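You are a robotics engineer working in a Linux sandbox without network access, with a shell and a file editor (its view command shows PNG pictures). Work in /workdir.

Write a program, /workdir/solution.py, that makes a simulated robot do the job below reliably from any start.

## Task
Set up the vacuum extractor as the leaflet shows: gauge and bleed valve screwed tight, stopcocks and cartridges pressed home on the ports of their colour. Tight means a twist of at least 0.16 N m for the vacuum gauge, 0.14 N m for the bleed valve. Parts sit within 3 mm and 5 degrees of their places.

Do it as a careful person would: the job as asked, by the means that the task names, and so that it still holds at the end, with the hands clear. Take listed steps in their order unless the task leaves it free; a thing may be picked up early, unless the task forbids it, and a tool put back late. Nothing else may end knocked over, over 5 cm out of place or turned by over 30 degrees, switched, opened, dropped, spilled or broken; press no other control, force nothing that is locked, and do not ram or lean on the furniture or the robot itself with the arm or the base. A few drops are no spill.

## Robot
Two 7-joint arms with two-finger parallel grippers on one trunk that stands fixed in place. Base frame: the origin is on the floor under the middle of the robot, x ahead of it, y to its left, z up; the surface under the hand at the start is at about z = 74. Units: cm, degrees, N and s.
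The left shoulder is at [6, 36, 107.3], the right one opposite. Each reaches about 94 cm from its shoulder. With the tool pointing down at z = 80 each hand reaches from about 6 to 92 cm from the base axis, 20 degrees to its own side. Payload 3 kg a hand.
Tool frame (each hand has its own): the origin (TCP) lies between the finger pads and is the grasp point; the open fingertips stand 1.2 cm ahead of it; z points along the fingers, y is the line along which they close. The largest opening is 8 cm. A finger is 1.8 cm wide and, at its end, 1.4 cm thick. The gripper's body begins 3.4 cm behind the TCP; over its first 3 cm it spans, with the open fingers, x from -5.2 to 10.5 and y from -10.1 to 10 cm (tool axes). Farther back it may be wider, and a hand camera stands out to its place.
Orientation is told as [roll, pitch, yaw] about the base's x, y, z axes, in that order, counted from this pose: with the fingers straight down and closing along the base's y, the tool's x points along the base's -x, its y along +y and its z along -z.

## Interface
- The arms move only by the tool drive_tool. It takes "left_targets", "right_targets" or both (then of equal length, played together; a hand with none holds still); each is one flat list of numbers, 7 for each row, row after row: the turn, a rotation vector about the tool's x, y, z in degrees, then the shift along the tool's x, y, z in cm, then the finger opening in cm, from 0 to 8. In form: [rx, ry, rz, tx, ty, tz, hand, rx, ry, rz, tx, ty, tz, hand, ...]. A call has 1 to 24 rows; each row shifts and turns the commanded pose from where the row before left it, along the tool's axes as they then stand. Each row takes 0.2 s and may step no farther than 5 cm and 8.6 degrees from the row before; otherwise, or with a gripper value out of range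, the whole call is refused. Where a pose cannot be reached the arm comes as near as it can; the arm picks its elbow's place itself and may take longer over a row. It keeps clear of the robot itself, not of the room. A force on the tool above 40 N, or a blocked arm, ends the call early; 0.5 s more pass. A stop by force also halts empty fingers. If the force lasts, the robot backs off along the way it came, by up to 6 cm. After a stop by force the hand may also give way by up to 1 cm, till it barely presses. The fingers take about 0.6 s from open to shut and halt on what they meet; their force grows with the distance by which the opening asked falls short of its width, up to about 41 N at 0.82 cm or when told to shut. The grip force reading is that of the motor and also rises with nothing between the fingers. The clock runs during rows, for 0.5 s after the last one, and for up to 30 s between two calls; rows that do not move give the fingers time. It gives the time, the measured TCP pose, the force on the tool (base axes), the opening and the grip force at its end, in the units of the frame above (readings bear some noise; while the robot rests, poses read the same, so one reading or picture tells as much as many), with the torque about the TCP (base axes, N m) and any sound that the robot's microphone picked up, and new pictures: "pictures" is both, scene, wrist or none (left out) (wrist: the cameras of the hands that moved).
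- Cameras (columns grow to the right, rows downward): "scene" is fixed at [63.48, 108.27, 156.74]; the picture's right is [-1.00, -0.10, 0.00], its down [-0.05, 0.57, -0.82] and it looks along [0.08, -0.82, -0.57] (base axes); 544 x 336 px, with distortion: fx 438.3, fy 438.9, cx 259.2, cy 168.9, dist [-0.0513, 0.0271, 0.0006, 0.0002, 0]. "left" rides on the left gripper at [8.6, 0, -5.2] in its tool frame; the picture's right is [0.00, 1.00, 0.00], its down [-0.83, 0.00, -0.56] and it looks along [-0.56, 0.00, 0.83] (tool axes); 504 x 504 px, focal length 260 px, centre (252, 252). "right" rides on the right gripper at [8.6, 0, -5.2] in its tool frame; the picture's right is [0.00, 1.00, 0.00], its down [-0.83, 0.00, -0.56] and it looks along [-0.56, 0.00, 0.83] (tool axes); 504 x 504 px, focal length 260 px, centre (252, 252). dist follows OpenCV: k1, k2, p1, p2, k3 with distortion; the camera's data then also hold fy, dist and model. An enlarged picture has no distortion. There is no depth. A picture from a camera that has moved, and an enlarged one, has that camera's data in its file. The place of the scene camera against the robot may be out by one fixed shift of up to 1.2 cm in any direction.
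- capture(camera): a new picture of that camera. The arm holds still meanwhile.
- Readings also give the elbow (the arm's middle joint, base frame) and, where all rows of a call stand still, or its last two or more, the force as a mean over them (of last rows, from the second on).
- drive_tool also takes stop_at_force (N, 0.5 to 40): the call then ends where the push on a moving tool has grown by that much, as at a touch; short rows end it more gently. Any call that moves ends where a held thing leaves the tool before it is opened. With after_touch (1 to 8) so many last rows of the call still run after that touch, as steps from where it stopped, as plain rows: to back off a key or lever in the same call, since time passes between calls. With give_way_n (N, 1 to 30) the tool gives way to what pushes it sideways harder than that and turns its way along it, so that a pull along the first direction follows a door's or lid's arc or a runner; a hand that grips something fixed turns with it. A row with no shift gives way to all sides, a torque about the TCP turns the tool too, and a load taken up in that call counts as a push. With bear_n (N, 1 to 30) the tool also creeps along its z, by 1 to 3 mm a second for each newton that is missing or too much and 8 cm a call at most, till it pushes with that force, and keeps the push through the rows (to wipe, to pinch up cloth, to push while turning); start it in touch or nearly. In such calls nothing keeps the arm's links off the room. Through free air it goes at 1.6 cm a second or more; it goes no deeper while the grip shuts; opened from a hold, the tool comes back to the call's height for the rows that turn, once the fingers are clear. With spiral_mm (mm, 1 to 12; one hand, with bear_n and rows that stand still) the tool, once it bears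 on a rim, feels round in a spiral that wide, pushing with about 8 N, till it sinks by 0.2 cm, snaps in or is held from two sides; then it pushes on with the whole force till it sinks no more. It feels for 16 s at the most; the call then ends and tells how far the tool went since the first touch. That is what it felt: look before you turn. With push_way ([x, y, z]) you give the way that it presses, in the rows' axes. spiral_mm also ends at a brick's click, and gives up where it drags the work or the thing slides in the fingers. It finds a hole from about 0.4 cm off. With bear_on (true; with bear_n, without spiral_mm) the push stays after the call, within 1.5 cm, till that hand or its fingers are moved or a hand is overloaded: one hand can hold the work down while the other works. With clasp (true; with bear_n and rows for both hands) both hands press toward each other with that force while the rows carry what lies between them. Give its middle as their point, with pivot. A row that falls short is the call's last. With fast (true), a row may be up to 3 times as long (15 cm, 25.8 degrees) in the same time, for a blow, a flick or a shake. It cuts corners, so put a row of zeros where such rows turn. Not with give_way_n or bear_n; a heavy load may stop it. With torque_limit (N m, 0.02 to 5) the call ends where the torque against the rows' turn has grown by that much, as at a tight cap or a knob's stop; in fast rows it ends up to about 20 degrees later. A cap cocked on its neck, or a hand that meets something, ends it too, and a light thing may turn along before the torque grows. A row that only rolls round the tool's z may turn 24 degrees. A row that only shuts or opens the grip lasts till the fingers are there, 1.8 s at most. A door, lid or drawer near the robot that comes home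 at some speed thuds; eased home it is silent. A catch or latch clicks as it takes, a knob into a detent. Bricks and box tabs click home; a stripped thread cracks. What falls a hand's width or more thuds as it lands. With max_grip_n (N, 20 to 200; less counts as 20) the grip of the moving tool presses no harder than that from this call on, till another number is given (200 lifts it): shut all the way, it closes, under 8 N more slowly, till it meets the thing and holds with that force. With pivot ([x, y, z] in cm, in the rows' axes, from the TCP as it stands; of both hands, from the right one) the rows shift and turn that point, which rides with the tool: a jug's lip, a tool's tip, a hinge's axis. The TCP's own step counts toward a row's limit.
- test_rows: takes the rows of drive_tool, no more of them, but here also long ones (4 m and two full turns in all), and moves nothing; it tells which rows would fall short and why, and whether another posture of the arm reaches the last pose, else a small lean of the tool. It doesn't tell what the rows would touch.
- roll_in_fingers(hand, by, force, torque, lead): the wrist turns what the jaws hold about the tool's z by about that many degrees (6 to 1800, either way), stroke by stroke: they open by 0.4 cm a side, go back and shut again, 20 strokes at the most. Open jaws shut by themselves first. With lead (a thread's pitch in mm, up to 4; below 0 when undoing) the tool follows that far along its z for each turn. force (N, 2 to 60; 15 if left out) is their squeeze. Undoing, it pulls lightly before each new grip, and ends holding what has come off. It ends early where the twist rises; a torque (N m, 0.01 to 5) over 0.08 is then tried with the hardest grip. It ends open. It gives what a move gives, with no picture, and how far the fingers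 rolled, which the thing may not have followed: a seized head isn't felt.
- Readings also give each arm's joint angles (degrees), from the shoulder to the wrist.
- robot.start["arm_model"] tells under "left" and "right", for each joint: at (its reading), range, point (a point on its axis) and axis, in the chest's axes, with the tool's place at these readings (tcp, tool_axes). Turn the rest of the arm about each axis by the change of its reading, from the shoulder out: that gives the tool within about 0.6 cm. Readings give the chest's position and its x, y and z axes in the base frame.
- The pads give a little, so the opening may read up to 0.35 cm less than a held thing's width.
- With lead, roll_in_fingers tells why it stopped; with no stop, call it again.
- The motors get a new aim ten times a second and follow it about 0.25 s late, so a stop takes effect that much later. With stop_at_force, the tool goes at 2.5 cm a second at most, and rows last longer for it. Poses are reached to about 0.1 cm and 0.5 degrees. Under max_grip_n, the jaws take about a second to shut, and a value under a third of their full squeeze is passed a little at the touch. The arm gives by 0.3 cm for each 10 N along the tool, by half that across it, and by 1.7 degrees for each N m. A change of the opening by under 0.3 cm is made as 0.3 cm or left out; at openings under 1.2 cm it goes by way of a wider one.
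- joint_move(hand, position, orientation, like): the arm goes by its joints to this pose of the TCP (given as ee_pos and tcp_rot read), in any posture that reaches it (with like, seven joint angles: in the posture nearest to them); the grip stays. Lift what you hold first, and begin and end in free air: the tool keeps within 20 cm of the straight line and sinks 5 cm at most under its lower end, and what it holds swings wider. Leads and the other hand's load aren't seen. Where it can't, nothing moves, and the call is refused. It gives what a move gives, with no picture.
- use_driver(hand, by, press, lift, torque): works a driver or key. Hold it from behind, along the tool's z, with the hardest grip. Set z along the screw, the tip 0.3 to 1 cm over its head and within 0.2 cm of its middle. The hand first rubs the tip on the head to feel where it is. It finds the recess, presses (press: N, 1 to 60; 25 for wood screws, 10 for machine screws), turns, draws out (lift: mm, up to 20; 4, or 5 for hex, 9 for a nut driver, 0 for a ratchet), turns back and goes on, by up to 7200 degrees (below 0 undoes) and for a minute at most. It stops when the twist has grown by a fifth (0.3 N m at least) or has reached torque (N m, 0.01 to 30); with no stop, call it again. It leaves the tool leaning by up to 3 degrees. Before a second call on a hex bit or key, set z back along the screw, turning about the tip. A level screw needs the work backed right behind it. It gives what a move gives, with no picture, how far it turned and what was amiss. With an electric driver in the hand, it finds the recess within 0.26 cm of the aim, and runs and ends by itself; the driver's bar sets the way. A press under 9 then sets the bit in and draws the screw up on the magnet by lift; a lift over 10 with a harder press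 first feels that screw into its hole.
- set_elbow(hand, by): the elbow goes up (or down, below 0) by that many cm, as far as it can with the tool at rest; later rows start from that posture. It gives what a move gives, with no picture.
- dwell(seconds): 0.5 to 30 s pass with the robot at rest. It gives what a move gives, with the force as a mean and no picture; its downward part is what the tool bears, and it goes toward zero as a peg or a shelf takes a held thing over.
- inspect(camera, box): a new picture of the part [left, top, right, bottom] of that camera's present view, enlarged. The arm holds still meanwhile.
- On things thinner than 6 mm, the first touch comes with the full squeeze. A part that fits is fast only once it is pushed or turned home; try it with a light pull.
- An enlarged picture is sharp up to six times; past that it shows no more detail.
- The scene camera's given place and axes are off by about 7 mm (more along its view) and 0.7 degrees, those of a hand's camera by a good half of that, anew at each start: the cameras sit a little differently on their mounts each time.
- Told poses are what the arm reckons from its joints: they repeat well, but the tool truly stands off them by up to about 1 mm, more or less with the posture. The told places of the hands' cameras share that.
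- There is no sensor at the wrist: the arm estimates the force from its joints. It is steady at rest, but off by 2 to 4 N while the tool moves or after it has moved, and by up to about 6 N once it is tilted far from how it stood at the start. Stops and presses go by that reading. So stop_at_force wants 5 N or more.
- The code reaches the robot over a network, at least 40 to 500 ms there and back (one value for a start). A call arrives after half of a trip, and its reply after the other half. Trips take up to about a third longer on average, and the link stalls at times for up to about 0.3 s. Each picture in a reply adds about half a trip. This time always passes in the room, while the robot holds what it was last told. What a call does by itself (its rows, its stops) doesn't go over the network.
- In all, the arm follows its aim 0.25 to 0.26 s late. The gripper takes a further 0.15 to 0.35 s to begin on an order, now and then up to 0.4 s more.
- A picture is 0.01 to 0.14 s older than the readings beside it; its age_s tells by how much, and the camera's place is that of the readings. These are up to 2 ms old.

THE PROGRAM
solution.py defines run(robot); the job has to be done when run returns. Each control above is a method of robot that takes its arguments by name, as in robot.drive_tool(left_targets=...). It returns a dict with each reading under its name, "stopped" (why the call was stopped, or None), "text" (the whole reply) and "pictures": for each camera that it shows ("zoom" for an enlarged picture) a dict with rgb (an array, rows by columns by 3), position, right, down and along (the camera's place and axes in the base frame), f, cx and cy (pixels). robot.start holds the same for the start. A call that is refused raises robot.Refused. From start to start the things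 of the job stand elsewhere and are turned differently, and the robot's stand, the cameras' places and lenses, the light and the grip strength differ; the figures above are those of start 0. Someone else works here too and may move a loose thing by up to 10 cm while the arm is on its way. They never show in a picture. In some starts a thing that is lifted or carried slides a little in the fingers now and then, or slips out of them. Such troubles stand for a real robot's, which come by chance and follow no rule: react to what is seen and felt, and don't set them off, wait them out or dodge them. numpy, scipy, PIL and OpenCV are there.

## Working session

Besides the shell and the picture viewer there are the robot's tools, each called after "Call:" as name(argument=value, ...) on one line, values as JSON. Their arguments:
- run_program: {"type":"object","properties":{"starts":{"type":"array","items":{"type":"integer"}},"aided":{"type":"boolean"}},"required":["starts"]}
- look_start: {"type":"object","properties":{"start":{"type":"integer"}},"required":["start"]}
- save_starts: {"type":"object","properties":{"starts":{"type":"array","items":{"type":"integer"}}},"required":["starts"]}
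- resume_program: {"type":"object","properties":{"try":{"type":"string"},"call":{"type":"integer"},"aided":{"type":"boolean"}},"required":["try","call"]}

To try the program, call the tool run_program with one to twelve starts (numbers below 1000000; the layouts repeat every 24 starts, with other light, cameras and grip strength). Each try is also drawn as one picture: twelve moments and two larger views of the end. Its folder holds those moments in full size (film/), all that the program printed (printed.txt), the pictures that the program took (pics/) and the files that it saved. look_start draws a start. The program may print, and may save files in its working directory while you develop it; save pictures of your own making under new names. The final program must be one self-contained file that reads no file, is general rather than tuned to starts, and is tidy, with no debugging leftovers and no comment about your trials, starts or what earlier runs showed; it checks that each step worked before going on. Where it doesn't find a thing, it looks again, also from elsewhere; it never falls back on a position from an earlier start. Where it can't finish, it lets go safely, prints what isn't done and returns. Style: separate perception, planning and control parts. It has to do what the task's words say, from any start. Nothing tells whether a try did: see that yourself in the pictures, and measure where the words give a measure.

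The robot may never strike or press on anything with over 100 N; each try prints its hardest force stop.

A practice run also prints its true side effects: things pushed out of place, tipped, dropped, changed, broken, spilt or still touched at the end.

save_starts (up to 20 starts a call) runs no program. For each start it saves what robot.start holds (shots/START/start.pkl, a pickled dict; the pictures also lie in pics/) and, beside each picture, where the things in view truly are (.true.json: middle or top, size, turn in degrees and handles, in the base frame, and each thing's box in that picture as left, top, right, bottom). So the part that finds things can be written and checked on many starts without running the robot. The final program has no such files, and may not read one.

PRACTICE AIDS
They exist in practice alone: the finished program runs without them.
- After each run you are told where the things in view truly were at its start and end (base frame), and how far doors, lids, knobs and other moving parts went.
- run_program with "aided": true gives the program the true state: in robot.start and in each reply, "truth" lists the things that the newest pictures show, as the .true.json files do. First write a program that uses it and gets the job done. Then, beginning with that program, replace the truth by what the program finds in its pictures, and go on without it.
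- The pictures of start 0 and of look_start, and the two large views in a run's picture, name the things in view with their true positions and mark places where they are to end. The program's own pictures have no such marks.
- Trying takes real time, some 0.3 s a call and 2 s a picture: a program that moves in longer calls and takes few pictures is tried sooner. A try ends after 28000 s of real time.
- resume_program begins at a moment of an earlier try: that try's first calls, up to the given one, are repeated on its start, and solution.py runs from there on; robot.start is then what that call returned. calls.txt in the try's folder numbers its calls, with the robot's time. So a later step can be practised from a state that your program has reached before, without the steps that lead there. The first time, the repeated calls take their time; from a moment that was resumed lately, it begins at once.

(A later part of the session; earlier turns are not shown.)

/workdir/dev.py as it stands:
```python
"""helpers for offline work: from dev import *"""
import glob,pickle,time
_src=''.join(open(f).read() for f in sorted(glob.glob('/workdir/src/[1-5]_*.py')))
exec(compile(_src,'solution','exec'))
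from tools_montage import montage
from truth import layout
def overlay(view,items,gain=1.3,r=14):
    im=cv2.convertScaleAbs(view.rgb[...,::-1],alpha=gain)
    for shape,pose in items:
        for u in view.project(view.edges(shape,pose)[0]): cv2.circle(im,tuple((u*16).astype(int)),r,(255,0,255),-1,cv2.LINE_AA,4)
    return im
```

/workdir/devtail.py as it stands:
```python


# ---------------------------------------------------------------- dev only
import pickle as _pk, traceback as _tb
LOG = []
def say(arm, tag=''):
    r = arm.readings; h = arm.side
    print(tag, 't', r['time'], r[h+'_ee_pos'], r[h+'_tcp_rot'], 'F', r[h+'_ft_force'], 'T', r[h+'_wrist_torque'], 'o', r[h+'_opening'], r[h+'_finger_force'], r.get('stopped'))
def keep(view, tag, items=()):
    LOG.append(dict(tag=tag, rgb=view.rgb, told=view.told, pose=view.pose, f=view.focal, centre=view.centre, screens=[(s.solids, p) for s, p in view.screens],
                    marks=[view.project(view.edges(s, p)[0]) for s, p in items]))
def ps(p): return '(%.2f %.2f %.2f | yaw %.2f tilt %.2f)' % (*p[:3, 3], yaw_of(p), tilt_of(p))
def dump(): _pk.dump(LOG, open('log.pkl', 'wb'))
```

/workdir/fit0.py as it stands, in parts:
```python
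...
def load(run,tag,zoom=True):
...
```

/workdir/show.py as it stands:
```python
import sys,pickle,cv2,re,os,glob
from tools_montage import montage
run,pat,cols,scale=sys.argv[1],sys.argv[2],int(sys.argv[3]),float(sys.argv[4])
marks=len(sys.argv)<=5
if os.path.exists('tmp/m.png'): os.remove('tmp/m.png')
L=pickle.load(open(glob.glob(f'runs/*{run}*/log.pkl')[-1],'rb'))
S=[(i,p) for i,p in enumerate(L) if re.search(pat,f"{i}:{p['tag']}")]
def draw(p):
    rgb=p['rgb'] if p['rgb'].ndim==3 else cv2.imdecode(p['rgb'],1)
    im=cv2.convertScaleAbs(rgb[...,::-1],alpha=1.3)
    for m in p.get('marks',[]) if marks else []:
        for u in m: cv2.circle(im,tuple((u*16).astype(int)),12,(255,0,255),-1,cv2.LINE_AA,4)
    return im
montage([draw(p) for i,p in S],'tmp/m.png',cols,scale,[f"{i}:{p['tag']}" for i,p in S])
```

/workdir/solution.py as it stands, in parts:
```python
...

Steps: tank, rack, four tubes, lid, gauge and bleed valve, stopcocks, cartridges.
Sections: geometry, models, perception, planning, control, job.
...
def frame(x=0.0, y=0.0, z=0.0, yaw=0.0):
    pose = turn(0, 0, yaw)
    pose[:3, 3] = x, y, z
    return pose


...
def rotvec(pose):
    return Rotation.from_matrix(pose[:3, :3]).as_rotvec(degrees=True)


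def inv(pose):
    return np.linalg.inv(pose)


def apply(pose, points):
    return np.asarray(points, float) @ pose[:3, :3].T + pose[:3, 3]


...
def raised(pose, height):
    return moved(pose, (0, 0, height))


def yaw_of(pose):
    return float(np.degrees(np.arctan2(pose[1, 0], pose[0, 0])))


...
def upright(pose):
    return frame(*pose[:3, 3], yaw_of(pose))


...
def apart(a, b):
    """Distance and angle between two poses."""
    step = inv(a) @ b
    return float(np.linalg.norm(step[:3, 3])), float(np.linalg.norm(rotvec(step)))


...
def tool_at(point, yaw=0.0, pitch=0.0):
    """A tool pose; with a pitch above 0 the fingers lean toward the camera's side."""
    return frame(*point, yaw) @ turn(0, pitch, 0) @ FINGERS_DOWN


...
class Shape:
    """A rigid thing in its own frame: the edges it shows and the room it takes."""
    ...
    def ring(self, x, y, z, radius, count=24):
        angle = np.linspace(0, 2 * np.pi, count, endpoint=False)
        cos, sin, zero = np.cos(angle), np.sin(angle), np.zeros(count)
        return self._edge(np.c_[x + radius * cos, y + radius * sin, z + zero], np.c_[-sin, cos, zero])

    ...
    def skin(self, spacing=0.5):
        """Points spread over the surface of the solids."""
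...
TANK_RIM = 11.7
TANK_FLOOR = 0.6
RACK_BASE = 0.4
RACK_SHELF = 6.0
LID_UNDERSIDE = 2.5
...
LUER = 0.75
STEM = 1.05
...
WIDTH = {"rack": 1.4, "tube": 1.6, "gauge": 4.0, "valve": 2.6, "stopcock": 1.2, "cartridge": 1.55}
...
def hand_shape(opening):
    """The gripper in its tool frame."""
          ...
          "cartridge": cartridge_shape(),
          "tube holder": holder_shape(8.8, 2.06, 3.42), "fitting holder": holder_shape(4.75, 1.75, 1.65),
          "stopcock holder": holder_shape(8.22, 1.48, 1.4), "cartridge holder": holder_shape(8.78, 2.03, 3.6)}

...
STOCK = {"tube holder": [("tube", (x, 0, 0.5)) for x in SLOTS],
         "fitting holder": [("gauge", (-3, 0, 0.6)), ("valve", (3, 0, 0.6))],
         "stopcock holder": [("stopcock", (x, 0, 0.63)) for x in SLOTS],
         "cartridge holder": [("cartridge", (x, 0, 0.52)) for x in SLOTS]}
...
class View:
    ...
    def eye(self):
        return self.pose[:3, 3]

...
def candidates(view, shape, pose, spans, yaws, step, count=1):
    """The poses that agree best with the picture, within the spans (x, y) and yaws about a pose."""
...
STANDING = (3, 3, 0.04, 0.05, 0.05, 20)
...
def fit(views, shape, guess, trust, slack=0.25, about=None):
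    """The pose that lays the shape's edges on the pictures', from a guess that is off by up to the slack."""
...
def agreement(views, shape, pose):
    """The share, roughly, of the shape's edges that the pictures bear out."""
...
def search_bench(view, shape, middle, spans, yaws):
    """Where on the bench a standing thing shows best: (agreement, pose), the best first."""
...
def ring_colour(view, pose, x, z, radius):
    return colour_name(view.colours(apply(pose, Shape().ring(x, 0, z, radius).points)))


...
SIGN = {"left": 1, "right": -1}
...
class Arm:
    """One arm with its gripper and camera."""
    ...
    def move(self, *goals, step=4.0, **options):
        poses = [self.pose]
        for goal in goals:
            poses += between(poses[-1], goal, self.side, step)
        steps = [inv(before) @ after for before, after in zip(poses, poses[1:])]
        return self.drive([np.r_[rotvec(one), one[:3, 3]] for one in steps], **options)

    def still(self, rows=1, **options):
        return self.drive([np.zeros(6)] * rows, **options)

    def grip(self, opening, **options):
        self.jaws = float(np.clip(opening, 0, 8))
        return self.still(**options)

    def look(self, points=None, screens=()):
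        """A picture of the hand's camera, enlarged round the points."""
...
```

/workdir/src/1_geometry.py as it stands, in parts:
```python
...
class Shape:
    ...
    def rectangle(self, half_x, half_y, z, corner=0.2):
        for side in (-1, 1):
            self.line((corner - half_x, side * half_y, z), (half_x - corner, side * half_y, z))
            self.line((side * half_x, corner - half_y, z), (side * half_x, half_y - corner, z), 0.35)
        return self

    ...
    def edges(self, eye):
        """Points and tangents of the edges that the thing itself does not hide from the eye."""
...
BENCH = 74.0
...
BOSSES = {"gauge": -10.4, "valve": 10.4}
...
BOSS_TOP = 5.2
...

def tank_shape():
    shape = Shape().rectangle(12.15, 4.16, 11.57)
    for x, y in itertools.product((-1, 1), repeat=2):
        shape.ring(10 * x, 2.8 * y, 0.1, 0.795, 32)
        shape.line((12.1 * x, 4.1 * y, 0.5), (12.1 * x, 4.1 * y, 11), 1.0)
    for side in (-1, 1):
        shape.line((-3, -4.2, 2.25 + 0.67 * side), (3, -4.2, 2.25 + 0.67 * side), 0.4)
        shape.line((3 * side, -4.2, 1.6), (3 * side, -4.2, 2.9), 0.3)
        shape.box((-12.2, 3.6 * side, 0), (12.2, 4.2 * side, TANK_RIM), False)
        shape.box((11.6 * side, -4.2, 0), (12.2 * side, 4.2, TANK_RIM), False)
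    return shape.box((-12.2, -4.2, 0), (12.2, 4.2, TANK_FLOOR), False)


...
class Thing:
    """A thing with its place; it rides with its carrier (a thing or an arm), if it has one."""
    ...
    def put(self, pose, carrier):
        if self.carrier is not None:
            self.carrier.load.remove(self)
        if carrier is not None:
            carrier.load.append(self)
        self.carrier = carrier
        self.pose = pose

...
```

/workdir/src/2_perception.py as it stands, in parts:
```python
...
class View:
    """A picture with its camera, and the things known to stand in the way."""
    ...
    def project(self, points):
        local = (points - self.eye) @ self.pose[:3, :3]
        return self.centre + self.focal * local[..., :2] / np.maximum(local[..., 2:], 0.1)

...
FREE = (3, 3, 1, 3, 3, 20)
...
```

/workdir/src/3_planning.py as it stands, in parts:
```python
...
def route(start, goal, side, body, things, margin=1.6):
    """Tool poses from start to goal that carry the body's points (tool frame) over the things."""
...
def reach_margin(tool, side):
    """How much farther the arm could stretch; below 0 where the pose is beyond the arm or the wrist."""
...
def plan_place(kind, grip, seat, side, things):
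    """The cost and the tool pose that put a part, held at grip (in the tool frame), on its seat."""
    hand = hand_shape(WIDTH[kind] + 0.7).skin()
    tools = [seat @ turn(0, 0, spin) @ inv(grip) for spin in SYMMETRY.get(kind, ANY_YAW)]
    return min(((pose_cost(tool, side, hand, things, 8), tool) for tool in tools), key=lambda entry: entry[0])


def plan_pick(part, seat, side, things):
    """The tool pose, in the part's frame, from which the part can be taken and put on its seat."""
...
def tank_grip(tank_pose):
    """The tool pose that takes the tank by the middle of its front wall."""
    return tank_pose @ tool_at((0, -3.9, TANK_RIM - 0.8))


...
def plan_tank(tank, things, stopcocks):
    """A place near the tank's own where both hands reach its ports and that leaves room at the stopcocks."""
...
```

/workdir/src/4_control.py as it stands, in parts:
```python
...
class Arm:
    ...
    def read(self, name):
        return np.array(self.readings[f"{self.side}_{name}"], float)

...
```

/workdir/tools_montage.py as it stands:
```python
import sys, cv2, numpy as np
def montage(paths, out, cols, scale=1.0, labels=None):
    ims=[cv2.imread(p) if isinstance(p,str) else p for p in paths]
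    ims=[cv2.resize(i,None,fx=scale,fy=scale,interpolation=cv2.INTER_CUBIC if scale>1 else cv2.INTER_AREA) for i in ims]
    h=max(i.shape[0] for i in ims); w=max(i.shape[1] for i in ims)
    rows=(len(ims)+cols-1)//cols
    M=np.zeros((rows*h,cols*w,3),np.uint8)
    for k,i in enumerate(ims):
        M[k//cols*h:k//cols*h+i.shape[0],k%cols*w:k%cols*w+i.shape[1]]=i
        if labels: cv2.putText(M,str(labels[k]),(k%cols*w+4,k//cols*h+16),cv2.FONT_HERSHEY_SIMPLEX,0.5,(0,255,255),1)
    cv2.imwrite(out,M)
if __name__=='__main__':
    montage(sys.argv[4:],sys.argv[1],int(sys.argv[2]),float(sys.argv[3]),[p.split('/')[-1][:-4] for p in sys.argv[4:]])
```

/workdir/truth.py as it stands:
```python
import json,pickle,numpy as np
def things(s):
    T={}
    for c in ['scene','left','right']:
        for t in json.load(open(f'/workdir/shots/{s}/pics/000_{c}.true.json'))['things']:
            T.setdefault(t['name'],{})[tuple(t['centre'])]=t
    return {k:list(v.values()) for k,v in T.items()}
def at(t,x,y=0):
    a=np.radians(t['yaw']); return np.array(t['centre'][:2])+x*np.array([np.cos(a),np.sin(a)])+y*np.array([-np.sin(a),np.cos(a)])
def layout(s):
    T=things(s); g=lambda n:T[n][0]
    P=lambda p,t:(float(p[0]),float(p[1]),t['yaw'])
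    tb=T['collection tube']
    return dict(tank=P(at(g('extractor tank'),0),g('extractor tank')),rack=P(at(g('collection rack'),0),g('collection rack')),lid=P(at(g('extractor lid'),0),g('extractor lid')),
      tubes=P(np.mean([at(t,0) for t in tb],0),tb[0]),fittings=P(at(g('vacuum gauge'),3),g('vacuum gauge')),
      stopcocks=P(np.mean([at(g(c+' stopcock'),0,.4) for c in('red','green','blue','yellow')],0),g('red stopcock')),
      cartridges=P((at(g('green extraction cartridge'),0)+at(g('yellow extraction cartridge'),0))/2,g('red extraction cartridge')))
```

```bash
cd /workdir && cat > src/5_job.py <<'EOF'


# ======================================================================
# The job
# ======================================================================

STANDS = {"left": ("tank", "rack", "tube holder", "fitting holder"),
          "right": ("lid", "stopcock holder", "cartridge holder")}
# How far a held part is trusted to sit as it was taken, in the tool frame.
IN_HAND = (0.1, 0.03, 0.1, 0.3, 2, 1)
# How far a part goes down from where it meets its seat.
DEPTH = {"rack": TANK_RIM - TANK_FLOOR, "tube": RACK_SHELF - RACK_BASE, "lid": LID_UNDERSIDE,
         "gauge": STEM, "valve": STEM, "stopcock": LUER, "cartridge": LUER}


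class Job:
    def __init__(self, robot):
        readings = dict(robot.start)
        self.left, self.right = (Arm(robot, side, readings) for side in SIGN)
        self.things, self.named = [], {}

    def others(self, *things):
        left_out = [part for thing in things for part in thing.family]
        return [thing for thing in self.things if thing not in left_out]

    def travel(self, arm, goal):
        idle = self.right if arm is self.left else self.left
        rest = tool_at((52, 42 * SIGN[idle.side], 110), -30 * SIGN[idle.side])
        if apart(idle.pose, rest)[0] > 2:
            self.follow_route(idle, rest)
        self.follow_route(arm, goal)

    def follow_route(self, arm, goal):
        body = np.vstack([hand_shape(arm.jaws).skin(1.0)]
                         + [apply(part.local, part.shape.skin(1.0)) for part in arm.load])
        arm.move(*route(arm.pose, goal, arm.side, body, self.others(*arm.load)))
        arm.move(goal, goal)

    def view(self, arm, thing, points=None):
        return arm.look(points, [(other.shape, other.pose) for other in self.others(thing)])

    def survey(self, arm):
        self.travel(arm, tool_at((71, 19 * SIGN[arm.side], 109), 0, 15))
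        view = arm.look()
        for kind in STANDS[arm.side]:
            thing = self.named[kind] = Thing(kind, np.eye(4))
            for part, place in STOCK.get(kind, ()):
                Thing(part, frame(*place), thing)
            mark, pose = search_bench(view, thing.whole, (73, view.eye[1], BENCH), (22, 28), range(-150, -29, 4))[0]
            thing.pose = frame(*pose[:2, 3], BENCH, yaw_of(pose))
            self.things += thing.family

    def calibrate(self, arm, thing):
        groups, poses = [], []
        for height, yaws in ((24, (0, -90, -180)), (16, (-180, -90, 0))):
            groups.append([])
            for yaw in yaws:
                self.travel(arm, tool_at(thing.pose[:3, 3] + (0, 0, height), yaw * SIGN[arm.side]))
                view = arm.look()
                rough = candidates(view, thing.shape, thing.pose, (2, 2), range(-4, 5), 0.2)[0]
                groups[-1].append(view)
                poses.append(fit([view], thing.shape, rough, (3, 3, 1, 1, 1, 20), 0.4))
        arm.correction, thing.pose = calibrate(groups, thing.shape, poses)

    def locate(self, arm, thing):
        """Measures where a thing stands, with all that rides with it."""
        whole = thing.whole
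        view = self.view(arm, thing, apply(thing.pose, whole.corners * (1.1, 1.3, 1)))
        rough = candidates(view, whole, thing.pose, (1.6, 1.6), range(-4, 5), 0.2)[0]
        thing.pose = fit([view], whole, rough, STANDING)
        return agreement([view], whole, thing.pose), view

    def measure(self, arm, part):
        """Measures from close by where a part stands in its holder."""
        view = self.view(arm, part, apply(part.pose, part.shape.corners))
        part.pose = fit([view], part.shape, part.pose, (0.3, 0.3, 0.03, 0.3, 0.3, 2), 0.15)
        return agreement([view], part.shape, part.pose), view

    def measure_held(self, arm, part):
        view = self.view(arm, part, apply(part.pose, part.shape.corners))
        part.pose = fit([view], part.shape, part.pose, IN_HAND, 0.15, arm.pose)
        return agreement([view], part.shape, part.pose), view

    def measure_seat(self, arm, base, mouth):
        """Measures from close by where the base lies round the mouth of a seat."""
        spot = base.pose @ mouth
        view = self.view(arm, base, apply(spot, Shape().ring(0, 0, 0, 2.5).points))
        base.pose = fit([view], base.whole, base.pose, (0.3, 0.3, 0.02, 0.05, 0.05, 0.2), 0.15, upright(spot))
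        return agreement([view], base.whole, base.pose), view

    def read_colours(self, arm, holder, z, radius):
        self.travel(arm, tool_at(holder.pose[:3, 3] + (0, 0, 18), yaw_of(holder.pose) + 90, 10))
        mark, view = self.locate(arm, holder)
        for part in holder.load:
            part.colour = ring_colour(view, part.pose, 0, z, radius)

    def draw_tank(self):
        arm, tank = self.left, self.named["tank"]
        place = plan_tank(tank, self.others(tank), self.named["stopcock holder"].load)
        if apart(place, tank.pose)[0] < 1.5:
            return
        arm.jaws = 2.4
        self.travel(arm, raised(tank_grip(tank.pose), 9))
        self.locate(arm, tank)
        hold = tank_grip(tank.pose)
        arm.move(raised(hold, 2))
        arm.move(hold, step=1, stop_at_force=8)
        arm.grip(0, max_grip_n=200)
        arm.still(2)
        tank.put(tank.pose, arm)
        body = apply(tank.local, tank.shape.skin(1.0))
        goal = place @ inv(tank.local)
        arm.move(raised(arm.pose, 0.9), step=0.3)
        arm.move(*route(raised(hold, 0.9), raised(goal, 0.9), "left", body, self.others(tank), 1.2), step=1.5)
        arm.move(raised(goal, 0.5))
        arm.move(raised(arm.pose, -0.85), step=0.2)
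        arm.still(2)
        arm.grip(2.4)
        tank.put(place, None)
        arm.move(raised(arm.pose, 9))
        arm.still()
        self.locate(arm, tank)

    def take(self, arm, part, seat):
        holder = part.carrier
        hold = plan_pick(part, seat, arm.side, self.others(part))
        arm.jaws = min(8, WIDTH[part.kind] + 1.1)
        self.travel(arm, raised(part.pose @ hold, 9 if holder is None else 5))
        self.locate(arm, holder or part)
        if holder is not None:
            self.travel(arm, raised(part.pose @ hold, 3.5))
            self.measure(arm, part)
        goal = upright(part.pose) @ hold
        arm.move(raised(goal, 2.2))
        arm.move(goal, step=1, stop_at_force=6)
        arm.grip(0, max_grip_n=200)
        arm.still(2)
        part.put(part.pose, arm)
        arm.move(raised(arm.pose, 5), step=1)
        arm.still()
        self.measure_held(arm, part)

    def bring(self, arm, part, base, seat):
        """Carries the part over its seat; gives the seat as the part is to meet it."""
        depth = DEPTH[part.kind]
        tool = plan_place(part.kind, part.local, base.pose @ seat, arm.side, self.others(part))[1]
        seat = inv(base.pose) @ tool @ part.local
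        self.travel(arm, raised(tool, depth + 2))
        self.locate(arm, self.named["tank"])
        self.travel(arm, raised(base.pose @ seat @ inv(part.local), depth + 2))
        self.measure_held(arm, part)
        if base.kind != "tank" and part.kind != "lid":
            self.measure_seat(arm, base, raised(seat, depth))
        return seat

    def insert(self, arm, part, base, seat):
        depth = DEPTH[part.kind]
        goal = base.pose @ seat @ inv(part.local)
        arm.move(raised(goal, depth + 0.4))
        return arm.move(raised(goal, -0.15), step=0.5, stop_at_force=6)

    def release(self, arm, part, base):
        arm.grip(min(8, WIDTH[part.kind] + 0.7))
        arm.still()
        part.put(part.pose, base)
        arm.move(raised(arm.pose, 4), step=1)
EOF
cat >> devtail.py <<'EOF'
def _wrap(name):
    f = getattr(Job, name)
    def g(self, arm, thing, *a, **k):
        before = thing.pose.copy()
        out = f(self, arm, thing, *a, **k)
        mark, view = out
        d = inv(arm.pose if name == 'measure_held' else upright(before))
        ch = (d @ thing.pose)[:3, 3] - (d @ before)[:3, 3]
        print('  %s %s %.2f %s change %s rot %s' % (name, thing, mark, ps(thing.pose), ch.round(2), rotvec(d @ thing.pose @ inv(before) @ inv(d)).round(2)))
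        keep(view, f'{name} {thing}', [(thing.whole, thing.pose)])
        return out
    setattr(Job, name, g)
for _n in ('locate', 'measure', 'measure_held', 'measure_seat'): _wrap(_n)
EOF
cat > exp.sh <<'EOF'
#!/bin/sh
cat src/[1-5]_*.py devtail.py ${1:-body.py} > solution.py && python -c "import solution"
EOF
cat > body.py <<'EOF'

def run(robot):
    J=Job(robot); L,R=J.left,J.right
    try:
        J.survey(R); N=J.named; J.calibrate(R,N['lid'])
        J.read_colours(R,N['stopcock holder'],3.48,0.46); J.read_colours(R,N['cartridge holder'],5.7,0.8)
        print([str(p) for p in N['stopcock holder'].load+N['cartridge holder'].load])
        J.survey(L); J.calibrate(L,N['rack']); J.draw_tank()
        def step(arm,part,base,seat):
            print('==',part)
            J.take(arm,part,base.pose@seat); say(arm,'held')
            seat=J.bring(arm,part,base,seat); say(arm,'above')
            J.insert(arm,part,base,seat); say(arm,'in'); arm.still(3); say(arm,'in'); print('   rel',ps(inv(base.pose)@part.pose))
            keep(J.view(arm,part),'in')
            J.release(arm,part,base); arm.still(); keep(J.view(arm,part),'released',[(part.shape,part.pose)])
        tank,rack,lid=N['tank'],N['rack'],N['lid']
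        step(L,rack,tank,frame(0,0,TANK_FLOOR))
        tubes=sorted(N['tube holder'].load,key=lambda t:-reach_margin(tool_at(t.pose[:3,3]),'left'))
        for t,x in zip(tubes,(-2.8,2.8,-6.6,6.6)): step(L,t,rack,frame(x,0,RACK_BASE))
        step(R,lid,tank,frame(0,0,TANK_RIM-LID_UNDERSIDE))
    finally: dump()
EOF
./exp.sh
```

```text
(no output)
```

Call:
run_program(starts=[4])

```text
start 4: the program crashed; ended at 311 s after 209 calls; force stops 0; side effects: none; picture: runs/011_start4/film.png
truly, at the start (base frame, cm): extractor tank middle [78.1, 3.1, 79.8], turned -73.0 degrees; collection rack middle [59.2, 29.4, 79.0], turned -85.0 degrees; collection tube middle [84.1, 36.0, 79.3], turned -95.0 degrees; collection tube middle [83.7, 31.6, 79.3], turned -95.0 degrees; collection tube middle [83.3, 27.1, 79.3], turned -95.0 degrees; collection tube middle [82.9, 22.6, 79.3], turned -95.0 degrees; extractor lid middle [59.4, -25.9, 76.6], turned -85.0 degrees; vacuum gauge middle [70.4, 34.5, 76.5], turned -107.0 degrees; bleed valve middle [68.7, 28.7, 76.4], turned -107.0 degrees; red stopcock middle [70.6, -27.8, 76.3], turned -90.0 degrees; yellow stopcock middle [70.7, -18.8, 76.3], turned -90.0 degrees; green stopcock middle [70.6, -32.3, 76.3], turned -90.0 degrees; blue stopcock middle [70.7, -23.3, 76.3], turned -90.0 degrees; red extraction cartridge middle [81.7, -23.7, 78.2], turned -63.0 degrees; yellow extraction cartridge middle [85.8, -31.7, 78.2], turned -63.0 degrees; green extraction cartridge middle [79.7, -19.7, 78.2], turned -63.0 degrees
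truly, at the end (base frame, cm): extractor tank middle [68.1, 5.0, 79.8], turned -70.0 degrees; collection rack middle [68.4, 5.5, 90.7], turned -70.0 degrees; collection tube middle [70.7, -0.7, 90.9], turned -99.0 degrees; collection tube middle [69.4, 2.9, 90.9], turned -100.0 degrees; collection tube middle [67.5, 8.2, 90.9], turned -100.0 degrees; collection tube middle [66.1, 11.7, 91.0], turned -101.0 degrees; extractor lid middle [59.4, -25.9, 76.6], turned -85.0 degrees; vacuum gauge middle [70.4, 34.5, 76.5], turned -107.0 degrees; bleed valve middle [68.7, 28.7, 76.4], turned -107.0 degrees; red stopcock middle [70.6, -27.8, 76.3], turned -90.0 degrees; yellow stopcock middle [70.7, -18.8, 76.3], turned -90.0 degrees; green stopcock middle [70.6, -32.3, 76.3], turned -90.0 degrees; blue stopcock middle [70.7, -23.3, 76.3], turned -90.0 degrees; red extraction cartridge middle [81.7, -23.7, 78.2], turned -63.0 degrees; yellow extraction cartridge middle [85.8, -31.7, 78.2], turned -63.0 degrees; green extraction cartridge middle [79.7, -19.7, 78.2], turned -63.0 degrees
in row 13 (left hand): the force on the tool changed by as much as was asked; the commanded pose now lies on the row's line, as far along as the tool got
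in t 266.9 [66.16, 11.61, 95.6] [-0.1, -9.6, -61.4] F [-0.9, -0.4, 2.1] T [0.18, -0.18, 0.09] o 1.51 42.6 None
   rel (-6.68 -0.09 0.46 | yaw -30.33 tilt 0.18)
== tube
  locate tube holder 0.76 (83.46 29.33 74.04 | yaw -95.57 tilt 0.02) change [-0.02 -0.13  0.  ] rot [0.01 0.01 0.01]
  measure tube 0.72 (84.13 36.05 74.54 | yaw -95.57 tilt 0.13) change [-0.    0.01 -0.  ] rot [ 0.09  0.07 -0.  ]
  measure_held tube 0.46 (84.19 35.93 79.48 | yaw -95.79 tilt 0.81) change [-0.13  0.06  0.01] rot [-0.13 -0.74  0.25]
held t 289.4 [84.12, 36.03, 89.01] [-0.2, -10.1, -55.1] F [-1.7, 0.0, -0.3] T [0.1, -0.33, 0.0] o 1.51 42.2 None
  locate tank 0.60 (68.51 5.49 73.98 | yaw -70.28 tilt 0.06) change [-0.08  0.06  0.  ] rot [ 0.01 -0.    0.26]
  measure_held tube 0.58 (70.75 -0.75 93.71 | yaw -99.76 tilt 0.15) change [ 0.03 -0.01 -0.02] rot [ 0.16  0.16 -0.29]
  measure_seat rack 0.60 (68.49 5.46 85.68 | yaw -70.14 tilt 0.04) change [-0.02 -0.01  0.  ] rot [ 0.01 -0.01  0.08]
above t 299.7 [70.79, -0.75, 103.23] [-0.4, -9.4, -59.3] F [-0.6, 1.2, -0.6] T [-0.07, -0.2, 0.03] o 1.51 41.7 None
in t 304.8 [70.79, -0.73, 95.69] [-0.6, -9.5, -59.6] F [0.5, -0.3, 1.9] T [0.08, -0.14, 0.11] o 1.51 41.9 stopped in row 13 (left hand): the force on the tool changed by as much as was asked; the commanded pose now lies on the row's line, as far along as the tool got
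in t 306.1 [70.79, -0.73, 95.69] [-0.6, -9.5, -59.6] F [0.3, -0.2, 1.6] T [0.12, -0.14, 0.11] o 1.51 42.4 None
   rel (6.61 -0.01 0.48 | yaw -29.96 tilt 0.33)
== lid
Traceback (most recent call last):
  File "solution.py", line 1062, in run
    step(R,lid,tank,frame(0,0,TANK_RIM-LID_UNDERSIDE))
    ~~~~^^^^^^^^^^^^^^^^^^^^^^^^^^^^^^^^^^^^^^^^^^^^^^
  File "solution.py", line 1053, in step
    J.take(arm,part,base.pose@seat); say(arm,'held')
    ~~~~~~^^^^^^^^^^^^^^^^^^^^^^^^^
  File "solution.py", line 976, in take
    hold = plan_pick(part, seat, arm.side, self.others(part))
  File "solution.py", line 733, in plan_pick
    raise Trouble(f"no room or reach to take the {part} to its place")
<run_path>.Trouble: no room or reach to take the lid to its place
```

```bash
cd /workdir && cut -c1-190 runs/011_start4/printed.txt | head -60; python show.py 011 '^(\d|1[01]):' 4 0.75
```

```text
  locate stopcock holder 0.87 (71.06 -25.47 74.00 | yaw -90.41 tilt 0.01) change [-0.24 -0.17  0.  ] rot [ 0.01 -0.   -0.28]
  locate cartridge holder 0.83 (82.71 -25.64 74.01 | yaw -63.20 tilt 0.01) change [-0.18  0.07  0.01] rot [ 0.01 -0.   -0.33]
['yellow stopcock', 'blue stopcock', 'red stopcock', 'green stopcock', 'green cartridge', 'red cartridge', 'blue cartridge', 'yellow cartridge']
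  locate tank 0.74 (78.11 3.06 73.98 | yaw -73.64 tilt 0.00) change [ 0.71  0.02 -0.02] rot [-0.   -0.   -0.32]
  locate tank 0.81 (68.06 4.96 73.97 | yaw -70.21 tilt 0.01) change [ 0.06  0.04 -0.03] rot [-0.01 -0.   -0.21]
== rack
  locate rack 0.90 (59.14 29.42 74.01 | yaw -85.35 tilt 0.01) change [ 0.   -0.03  0.01] rot [-0.  0.  0.]
  measure_held rack 0.89 (59.12 29.50 78.99 | yaw -85.24 tilt 0.14) change [-0.    0.06  0.05] rot [-0.14 -0.03 -0.  ]
held t 139.5 [59.12, 29.41, 88.39] [0.1, 0.2, 4.6] F [-0.7, -1.0, -2.5] T [0.12, -0.12, -0.02] o 1.33 42.3 None
  locate tank 0.50 (68.47 5.39 73.97 | yaw -70.19 tilt 0.01) change [-0.26  0.53 -0.  ] rot [ 0.   -0.    0.02]
  measure_held rack 0.86 (68.52 5.43 87.72 | yaw -69.95 tilt 0.20) change [-0.04  0.    0.  ] rot [ 0.08 -0.05  0.01]
above t 148.3 [68.48, 5.33, 97.12] [0.0, 0.1, 19.9] F [-2.0, -0.4, -1.0] T [0.03, -0.3, -0.08] o 1.33 41.8 None
in t 150.8 [68.47, 5.25, 95.07] [0.1, 0.4, 19.4] F [-0.6, -0.7, 0.7] T [0.01, -0.15, 0.0] o 1.33 42.7 stopped in row 3 (left hand): the force on the tool changed by as much as was asked; the
in t 152.1 [68.48, 5.25, 95.08] [0.2, 0.4, 19.4] F [-0.6, 0.1, 0.0] T [-0.05, -0.2, 0.01] o 1.33 41.9 None
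   rel (0.02 -0.02 11.71 | yaw -0.26 tilt 0.19)
== tube
  locate tube holder 0.72 (83.51 29.30 74.04 | yaw -95.53 tilt 0.00) change [0.77 0.24 0.04] rot [ 0.   -0.   -0.28]
  measure tube 0.79 (83.32 27.06 74.54 | yaw -95.53 tilt 0.04) change [ 0.    0.03 -0.  ] rot [0.04 0.02 0.  ]
  measure_held tube 0.73 (83.30 27.04 79.54 | yaw -95.53 tilt 0.24) change [-0.05  0.03 -0.01] rot [ 0.05 -0.23  0.  ]
held t 174.7 [83.26, 27.07, 89.04] [0.1, -0.2, -55.7] F [-1.7, -0.8, -0.7] T [0.17, -0.27, -0.13] o 1.51 41.7 None
  locate tank 0.58 (68.49 5.38 73.97 | yaw -70.46 tilt 0.01) change [0.01 0.02 0.01] rot [ 0.02  0.   -0.27]
  measure_held tube 0.80 (67.66 8.06 93.66 | yaw -100.83 tilt 0.12) change [0.01 0.01 0.01] rot [-0.02 -0.01 -0.  ]
  measure_seat rack 0.75 (68.49 5.34 85.67 | yaw -70.53 tilt 0.09) change [ 0.01  0.   -0.  ] rot [ 0.02 -0.    0.2 ]
above t 184.4 [67.62, 8.04, 103.17] [0.2, 0.0, -61.0] F [-1.6, 0.4, -1.6] T [-0.02, -0.26, -0.11] o 1.51 42.0 None
in t 189.4 [67.63, 7.92, 95.64] [-0.1, 0.3, -60.5] F [-0.6, -2.2, 2.0] T [0.21, -0.08, 0.01] o 1.51 41.4 stopped in row 13 (left hand): the force on the tool changed by as much as was asked;
in t 190.7 [67.64, 7.92, 95.64] [-0.1, 0.4, -60.5] F [-0.8, -2.1, 1.8] T [0.23, -0.06, 0.0] o 1.51 41.7 None
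   rel (-2.78 0.05 0.46 | yaw -29.80 tilt 0.32)
== tube
  locate tube holder 0.73 (83.50 29.32 74.04 | yaw -95.53 tilt 0.00) change [-0.01 -0.01 -0.  ] rot [0. 0. 0.]
  measure tube 0.76 (83.72 31.55 74.54 | yaw -95.53 tilt 0.06) change [ 0.    0.01 -0.  ] rot [ 0.05  0.02 -0.  ]
  measure_held tube 0.61 (83.75 31.51 79.57 | yaw -95.51 tilt 0.35) change [-0.05  0.03 -0.  ] rot [ 0.07 -0.34 -0.01]
held t 213.6 [83.69, 31.55, 89.07] [0.0, -0.3, -55.5] F [-0.3, 1.1, -1.4] T [0.0, -0.26, -0.11] o 1.51 42.2 None
  locate tank 0.63 (68.56 5.40 73.98 | yaw -70.50 tilt 0.03) change [0.   0.07 0.01] rot [ 0.01 -0.   -0.04]
  measure_held tube 0.77 (69.47 2.77 93.68 | yaw -100.61 tilt 0.28) change [0.01 0.01 0.01] rot [ 0.09  0.11 -0.  ]
  measure_seat rack 0.76 (68.56 5.37 85.68 | yaw -70.41 tilt 0.05) change [-0.01  0.01  0.  ] rot [ 0.03 -0.01  0.16]
above t 223.5 [69.45, 2.72, 103.2] [0.0, 0.2, -60.6] F [-0.8, -0.9, -1.3] T [0.07, -0.24, -0.02] o 1.51 42.1 None
in t 228.7 [69.44, 2.69, 95.66] [0.3, -0.2, -60.6] F [0.1, 0.9, 0.2] T [-0.03, -0.05, 0.08] o 1.51 42.4 stopped in row 13 (left hand): the force on the tool changed by as much as was asked; 
in t 229.9 [69.44, 2.69, 95.66] [0.3, -0.1, -60.6] F [-0.2, 1.0, 0.3] T [-0.03, -0.04, 0.07] o 1.51 42.2 None
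   rel (2.83 0.02 0.46 | yaw -30.20 tilt 0.23)
== tube
  locate tube holder 0.77 (83.58 29.30 74.04 | yaw -95.58 tilt 0.01) change [0.01 0.09 0.  ] rot [ 0.    0.   -0.06]
  measure tube 0.74 (82.92 22.60 74.53 | yaw -95.58 tilt 0.09) change [-0.02 -0.01 -0.  ] rot [ 0.08  0.04 -0.  ]
  measure_held tube 0.70 (82.90 22.49 79.56 | yaw -95.19 tilt 0.47) change [-0.08 -0.03  0.  ] rot [ 0.24 -0.4  -0.44]
held t 251.7 [82.9, 22.56, 89.01] [-0.3, -10.0, -55.6] F [-0.2, -1.2, -0.6] T [0.21, -0.13, -0.07] o 1.51 42.0 None
  locate tank 0.50 (68.48 5.40 73.97 | yaw -70.54 tilt 0.05) change [-0.02 -0.07 -0.01] rot [ 0.03 -0.   -0.04]
  measure_held tube 0.67 (66.26 11.55 93.61 | yaw -100.29 tilt 0.12) change [-0.    0.01 -0.  ] rot [ 0.09  0.12 -0.17]
  measure_seat rack 0.77 (68.48 5.35 85.68 | yaw -70.48 tilt 0.04) change [ 0.01 -0.    0.  ] rot [ 0.01 -0.   -0.03]
above t 260.6 [66.24, 11.53, 103.06] [0.0, -9.6, -60.9] F [-0.8, -0.7, -0.5] T [0.15, -0.2, 0.13] o 1.51 41.8 None
in t 265.7 [66.16, 11.6, 95.6] [0.0, -9.6, -61.4] F [-0.7, -0.7, 2.5] T [0.17, -0.2, 0.09] o 1.51 42.1 stopped in row 13 (left hand): the force on the tool changed by as much as was asked; t
in t 266.9 [66.16, 11.61, 95.6] [-0.1, -9.6, -61.4] F [-0.9, -0.4, 2.1] T [0.18, -0.18, 0.09] o 1.51 42.6 None
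   rel (-6.68 -0.09 0.46 | yaw -30.33 tilt 0.18)
== tube
  locate tube holder 0.76 (83.46 29.33 74.04 | yaw -95.57 tilt 0.02) change [-0.02 -0.13  0.  ] rot [0.01 0.01 0.01]
  measure tube 0.72 (84.13 36.05 74.54 | yaw -95.57 tilt 0.13) change [-0.    0.01 -0.  ] rot [ 0.09  0.07 -0.  ]
  measure_held tube 0.46 (84.19 35.93 79.48 | yaw -95.79 tilt 0.81) change [-0.13  0.06  0.01] rot [-0.13 -0.74  0.25]
held t 289.4 [84.12, 36.03, 89.01] [-0.2, -10.1, -55.1] F [-1.7, 0.0, -0.3] T [0.1, -0.33, 0.0] o 1.51 42.2 None
  locate tank 0.60 (68.51 5.49 73.98 | yaw -70.28 tilt 0.06) change [-0.08  0.06  0.  ] rot [ 0.01 -0.    0.26]
  measure_held tube 0.58 (70.75 -0.75 93.71 | yaw -99.76 tilt 0.15) change [ 0.03 -0.01 -0.02] rot [ 0.16  0.16 -0.29]
  measure_seat rack 0.60 (68.49 5.46 85.68 | yaw -70.14 tilt 0.04) change [-0.02 -0.01  0.  ] rot [ 0.01 -0.01  0.08]
above t 299.7 [70.79, -0.75, 103.23] [-0.4, -9.4, -59.3] F [-0.6, 1.2, -0.6] T [-0.07, -0.2, 0.03] o 1.51 41.7 None
```

View /workdir/tmp/m.png

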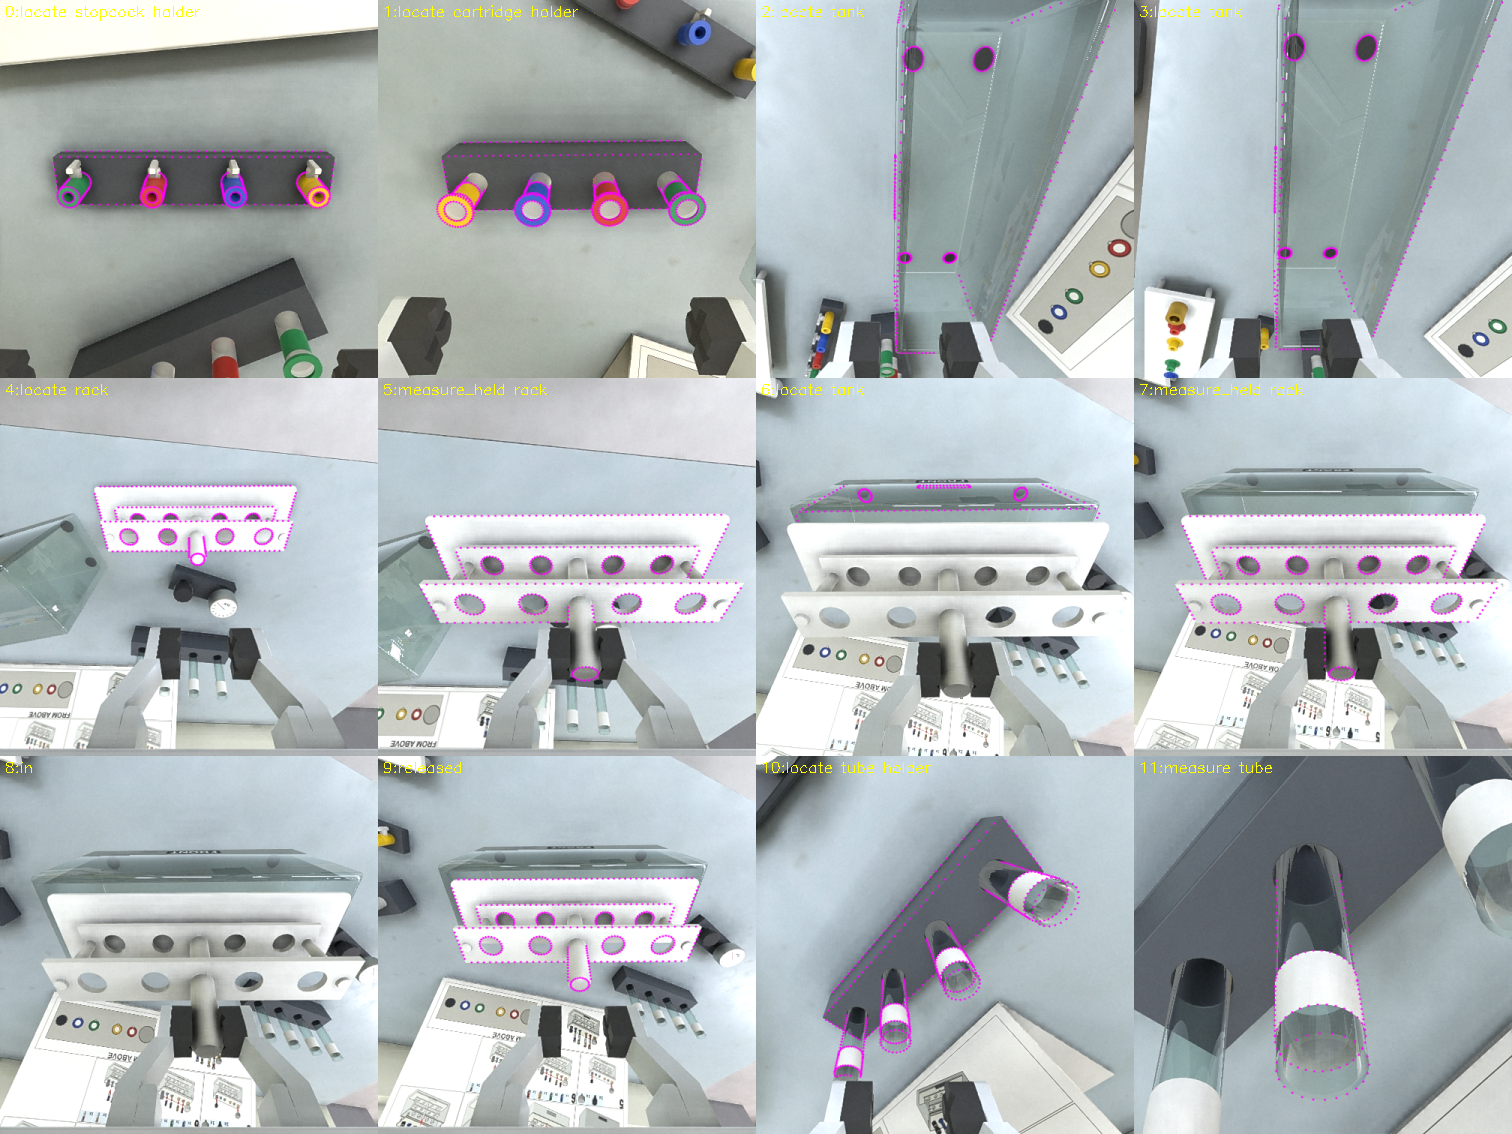

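```bash
cd /workdir && cat >> dev.py <<'EOF'
def load_view(p):
    v=View.__new__(View); v.rgb=p['rgb'] if p['rgb'].ndim==3 else cv2.imdecode(p['rgb'],1); v.smooth=cv2.GaussianBlur(v.rgb.astype(np.float32),(0,0),0.8)
    v.told,v.pose,v.focal,v.centre=p['told'],p['pose'],p['f'],p['centre']; v.size=np.array(v.rgb.shape[1::-1]); v._field=None; v.screens=[]
    for sol,P in p['screens']:
        s=Shape(); s.solids=sol; v.screens.append((s,P))
    return v
def logs(run): return pickle.load(open(glob.glob(f'/workdir/runs/*{run}*/log.pkl')[-1],'rb'))
EOF
cat > t1.py <<'EOF'
from dev import *
L=logs('011'); P=frame(68.06,4.96,74,-70.21)
sh=Shape().rectangle(12.2,4.2,11.7).rectangle(11.6,3.6,11.7).rectangle(12.2,4.2,0.2).rectangle(11.6,3.6,0.6)
ims=[]
for i,crop in((3,(slice(0,500),slice(150,480))),(6,(slice(90,220),slice(30,500)))):
    v=load_view(L[i]); im=cv2.resize(cv2.convertScaleAbs(v.rgb[...,::-1],alpha=1.6,beta=-60),None,fx=3,fy=3,interpolation=cv2.INTER_CUBIC)
    for u in v.project(v.edges(sh,P)[0])[::2]: cv2.circle(im,tuple(((u*3+1)*16).astype(int)),22,(255,0,255),-1,cv2.LINE_AA,4)
    ims.append(im[crop[0].start*3:crop[0].stop*3,crop[1].start*3:crop[1].stop*3])
a=cv2.rotate(ims[0],cv2.ROTATE_90_CLOCKWISE); b=np.zeros((ims[1].shape[0],a.shape[1],3),np.uint8); b[:,:ims[1].shape[1]]=ims[1]
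cv2.imwrite('tmp/m.png',np.vstack([a,b]))
EOF
rm tmp/m.png; python t1.py
```

```text
(no output)
```

View /workdir/tmp/m.png

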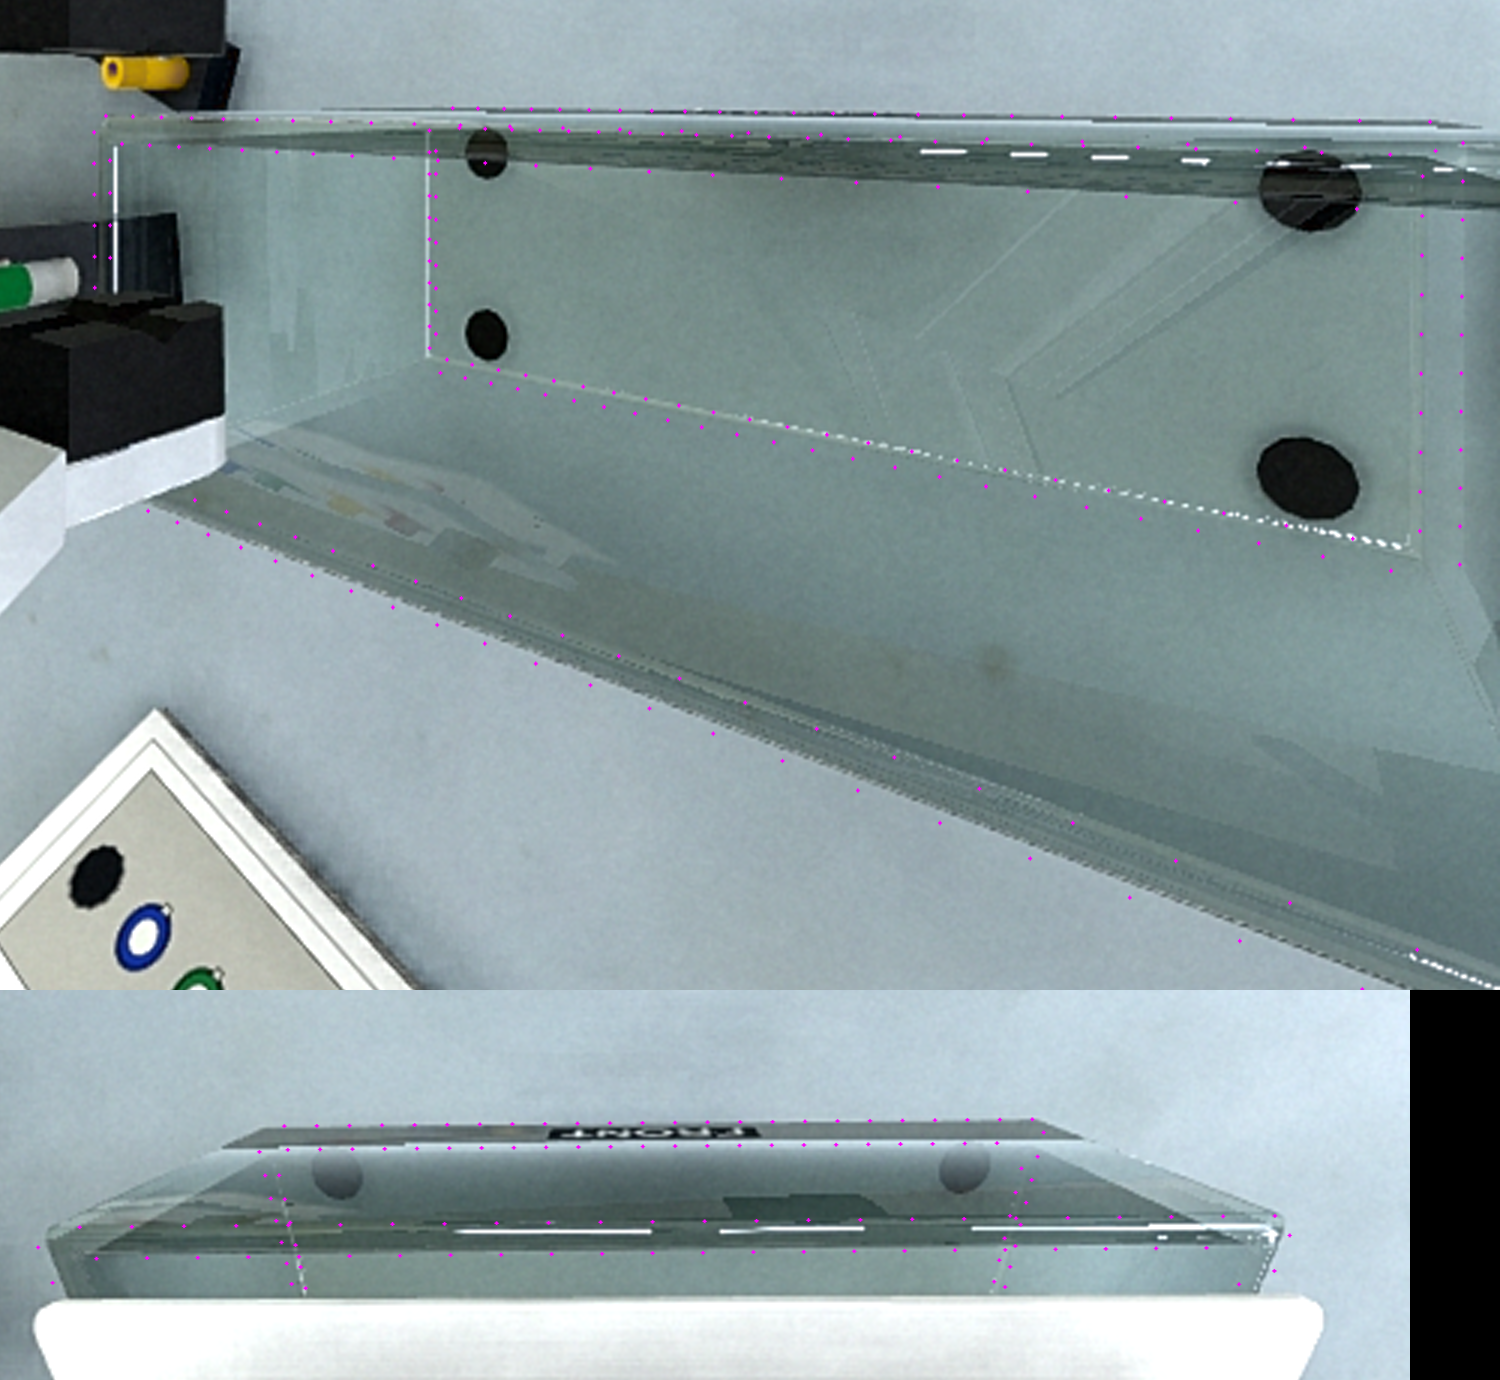

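```bash
cd /workdir && python - <<'EOF'
s=open('src/1_geometry.py').read()
s=s.replace('''def tank_shape():
    shape = Shape().rectangle(12.15, 4.16, 11.57)
    for x, y in itertools.product((-1, 1), repeat=2):
        shape.ring(10 * x, 2.8 * y, 0.1, 0.795, 32)
''','''def feet_shape():
    """The tank's feet, which show more sharply than its glass."""
    shape = Shape()
    for x, y in itertools.product((-10, 10), (-2.8, 2.8)):
        shape.ring(x, y, 0.1, 0.795, 32)
    return shape


def tank_shape():
    shape = feet_shape().rectangle(12.15, 4.16, 11.57)
    for x, y in itertools.product((-1, 1), repeat=2):
''')
open('src/1_geometry.py','w').write(s)
s=open('src/5_job.py').read()
s=s.replace('''        rough = candidates(view, whole, thing.pose, (1.6, 1.6), range(-4, 5), 0.2)[0]
        thing.pose = fit([view], whole, rough, STANDING)
        return''','''        rough = candidates(view, whole, thing.pose, (1.6, 1.6), range(-4, 5), 0.2)[0]
        near, far = (fit([view], whole, guess, STANDING) for guess in (thing.pose, rough))
        thing.pose = far if agreement([view], whole, far) > agreement([view], whole, near) + 0.06 else near
        if thing.kind == "tank" and not thing.load:
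            thing.pose = fit([view], feet_shape(), thing.pose, STANDING)
        return''')
s=s.replace('''        self.travel(arm, raised(tool, depth + 2))
        self.locate(arm, self.named["tank"])
        self.travel(arm, raised(base.pose @ seat @ inv(part.local), depth + 2))
        self.measure_held(arm, part)
        if base.kind != "tank" and part.kind != "lid":
''','''        self.travel(arm, raised(tool, depth + 2) @ frame(-7 if base.kind == "tank" else 0))
        self.locate(arm, self.named["tank"])
        self.travel(arm, raised(base.pose @ seat @ inv(part.local), depth + 2))
        self.measure_held(arm, part)
        if base.kind != "tank":
''')
open('src/5_job.py','w').write(s)
s=open('body.py').read()
s=s.replace("    finally: dump()","""        J.travel(R,raised(R.pose,8)); v=J.view(R,lid,apply(lid.pose,lid.shape.corners)); P=fit([v],lid.shape,lid.pose,FREE); print('lid',ps(P),ps(inv(tank.pose)@P)); lid.pose=P
        g=N['fitting holder'].load[0]; seat=frame(BOSSES['gauge'],0,BOSS_TOP-STEM)
        J.take(L,g,lid.pose@seat); seat=J.bring(L,g,lid,seat); J.insert(L,g,lid,seat); say(L,'in'); print('   rel',ps(inv(lid.pose)@g.pose)); keep(J.view(L,g,apply(g.pose,g.shape.corners)),'in')
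        _pk.dump([(t.kind,t.colour,t.pose,J.things.index(t.carrier) if t.carrier in J.things else None) for t in J.things]+[L.correction,R.correction],open('state.pkl','wb'))
    finally: dump()""")
open('body.py','w').write(s)
EOF
./exp.sh
```

```text
(no output)
```

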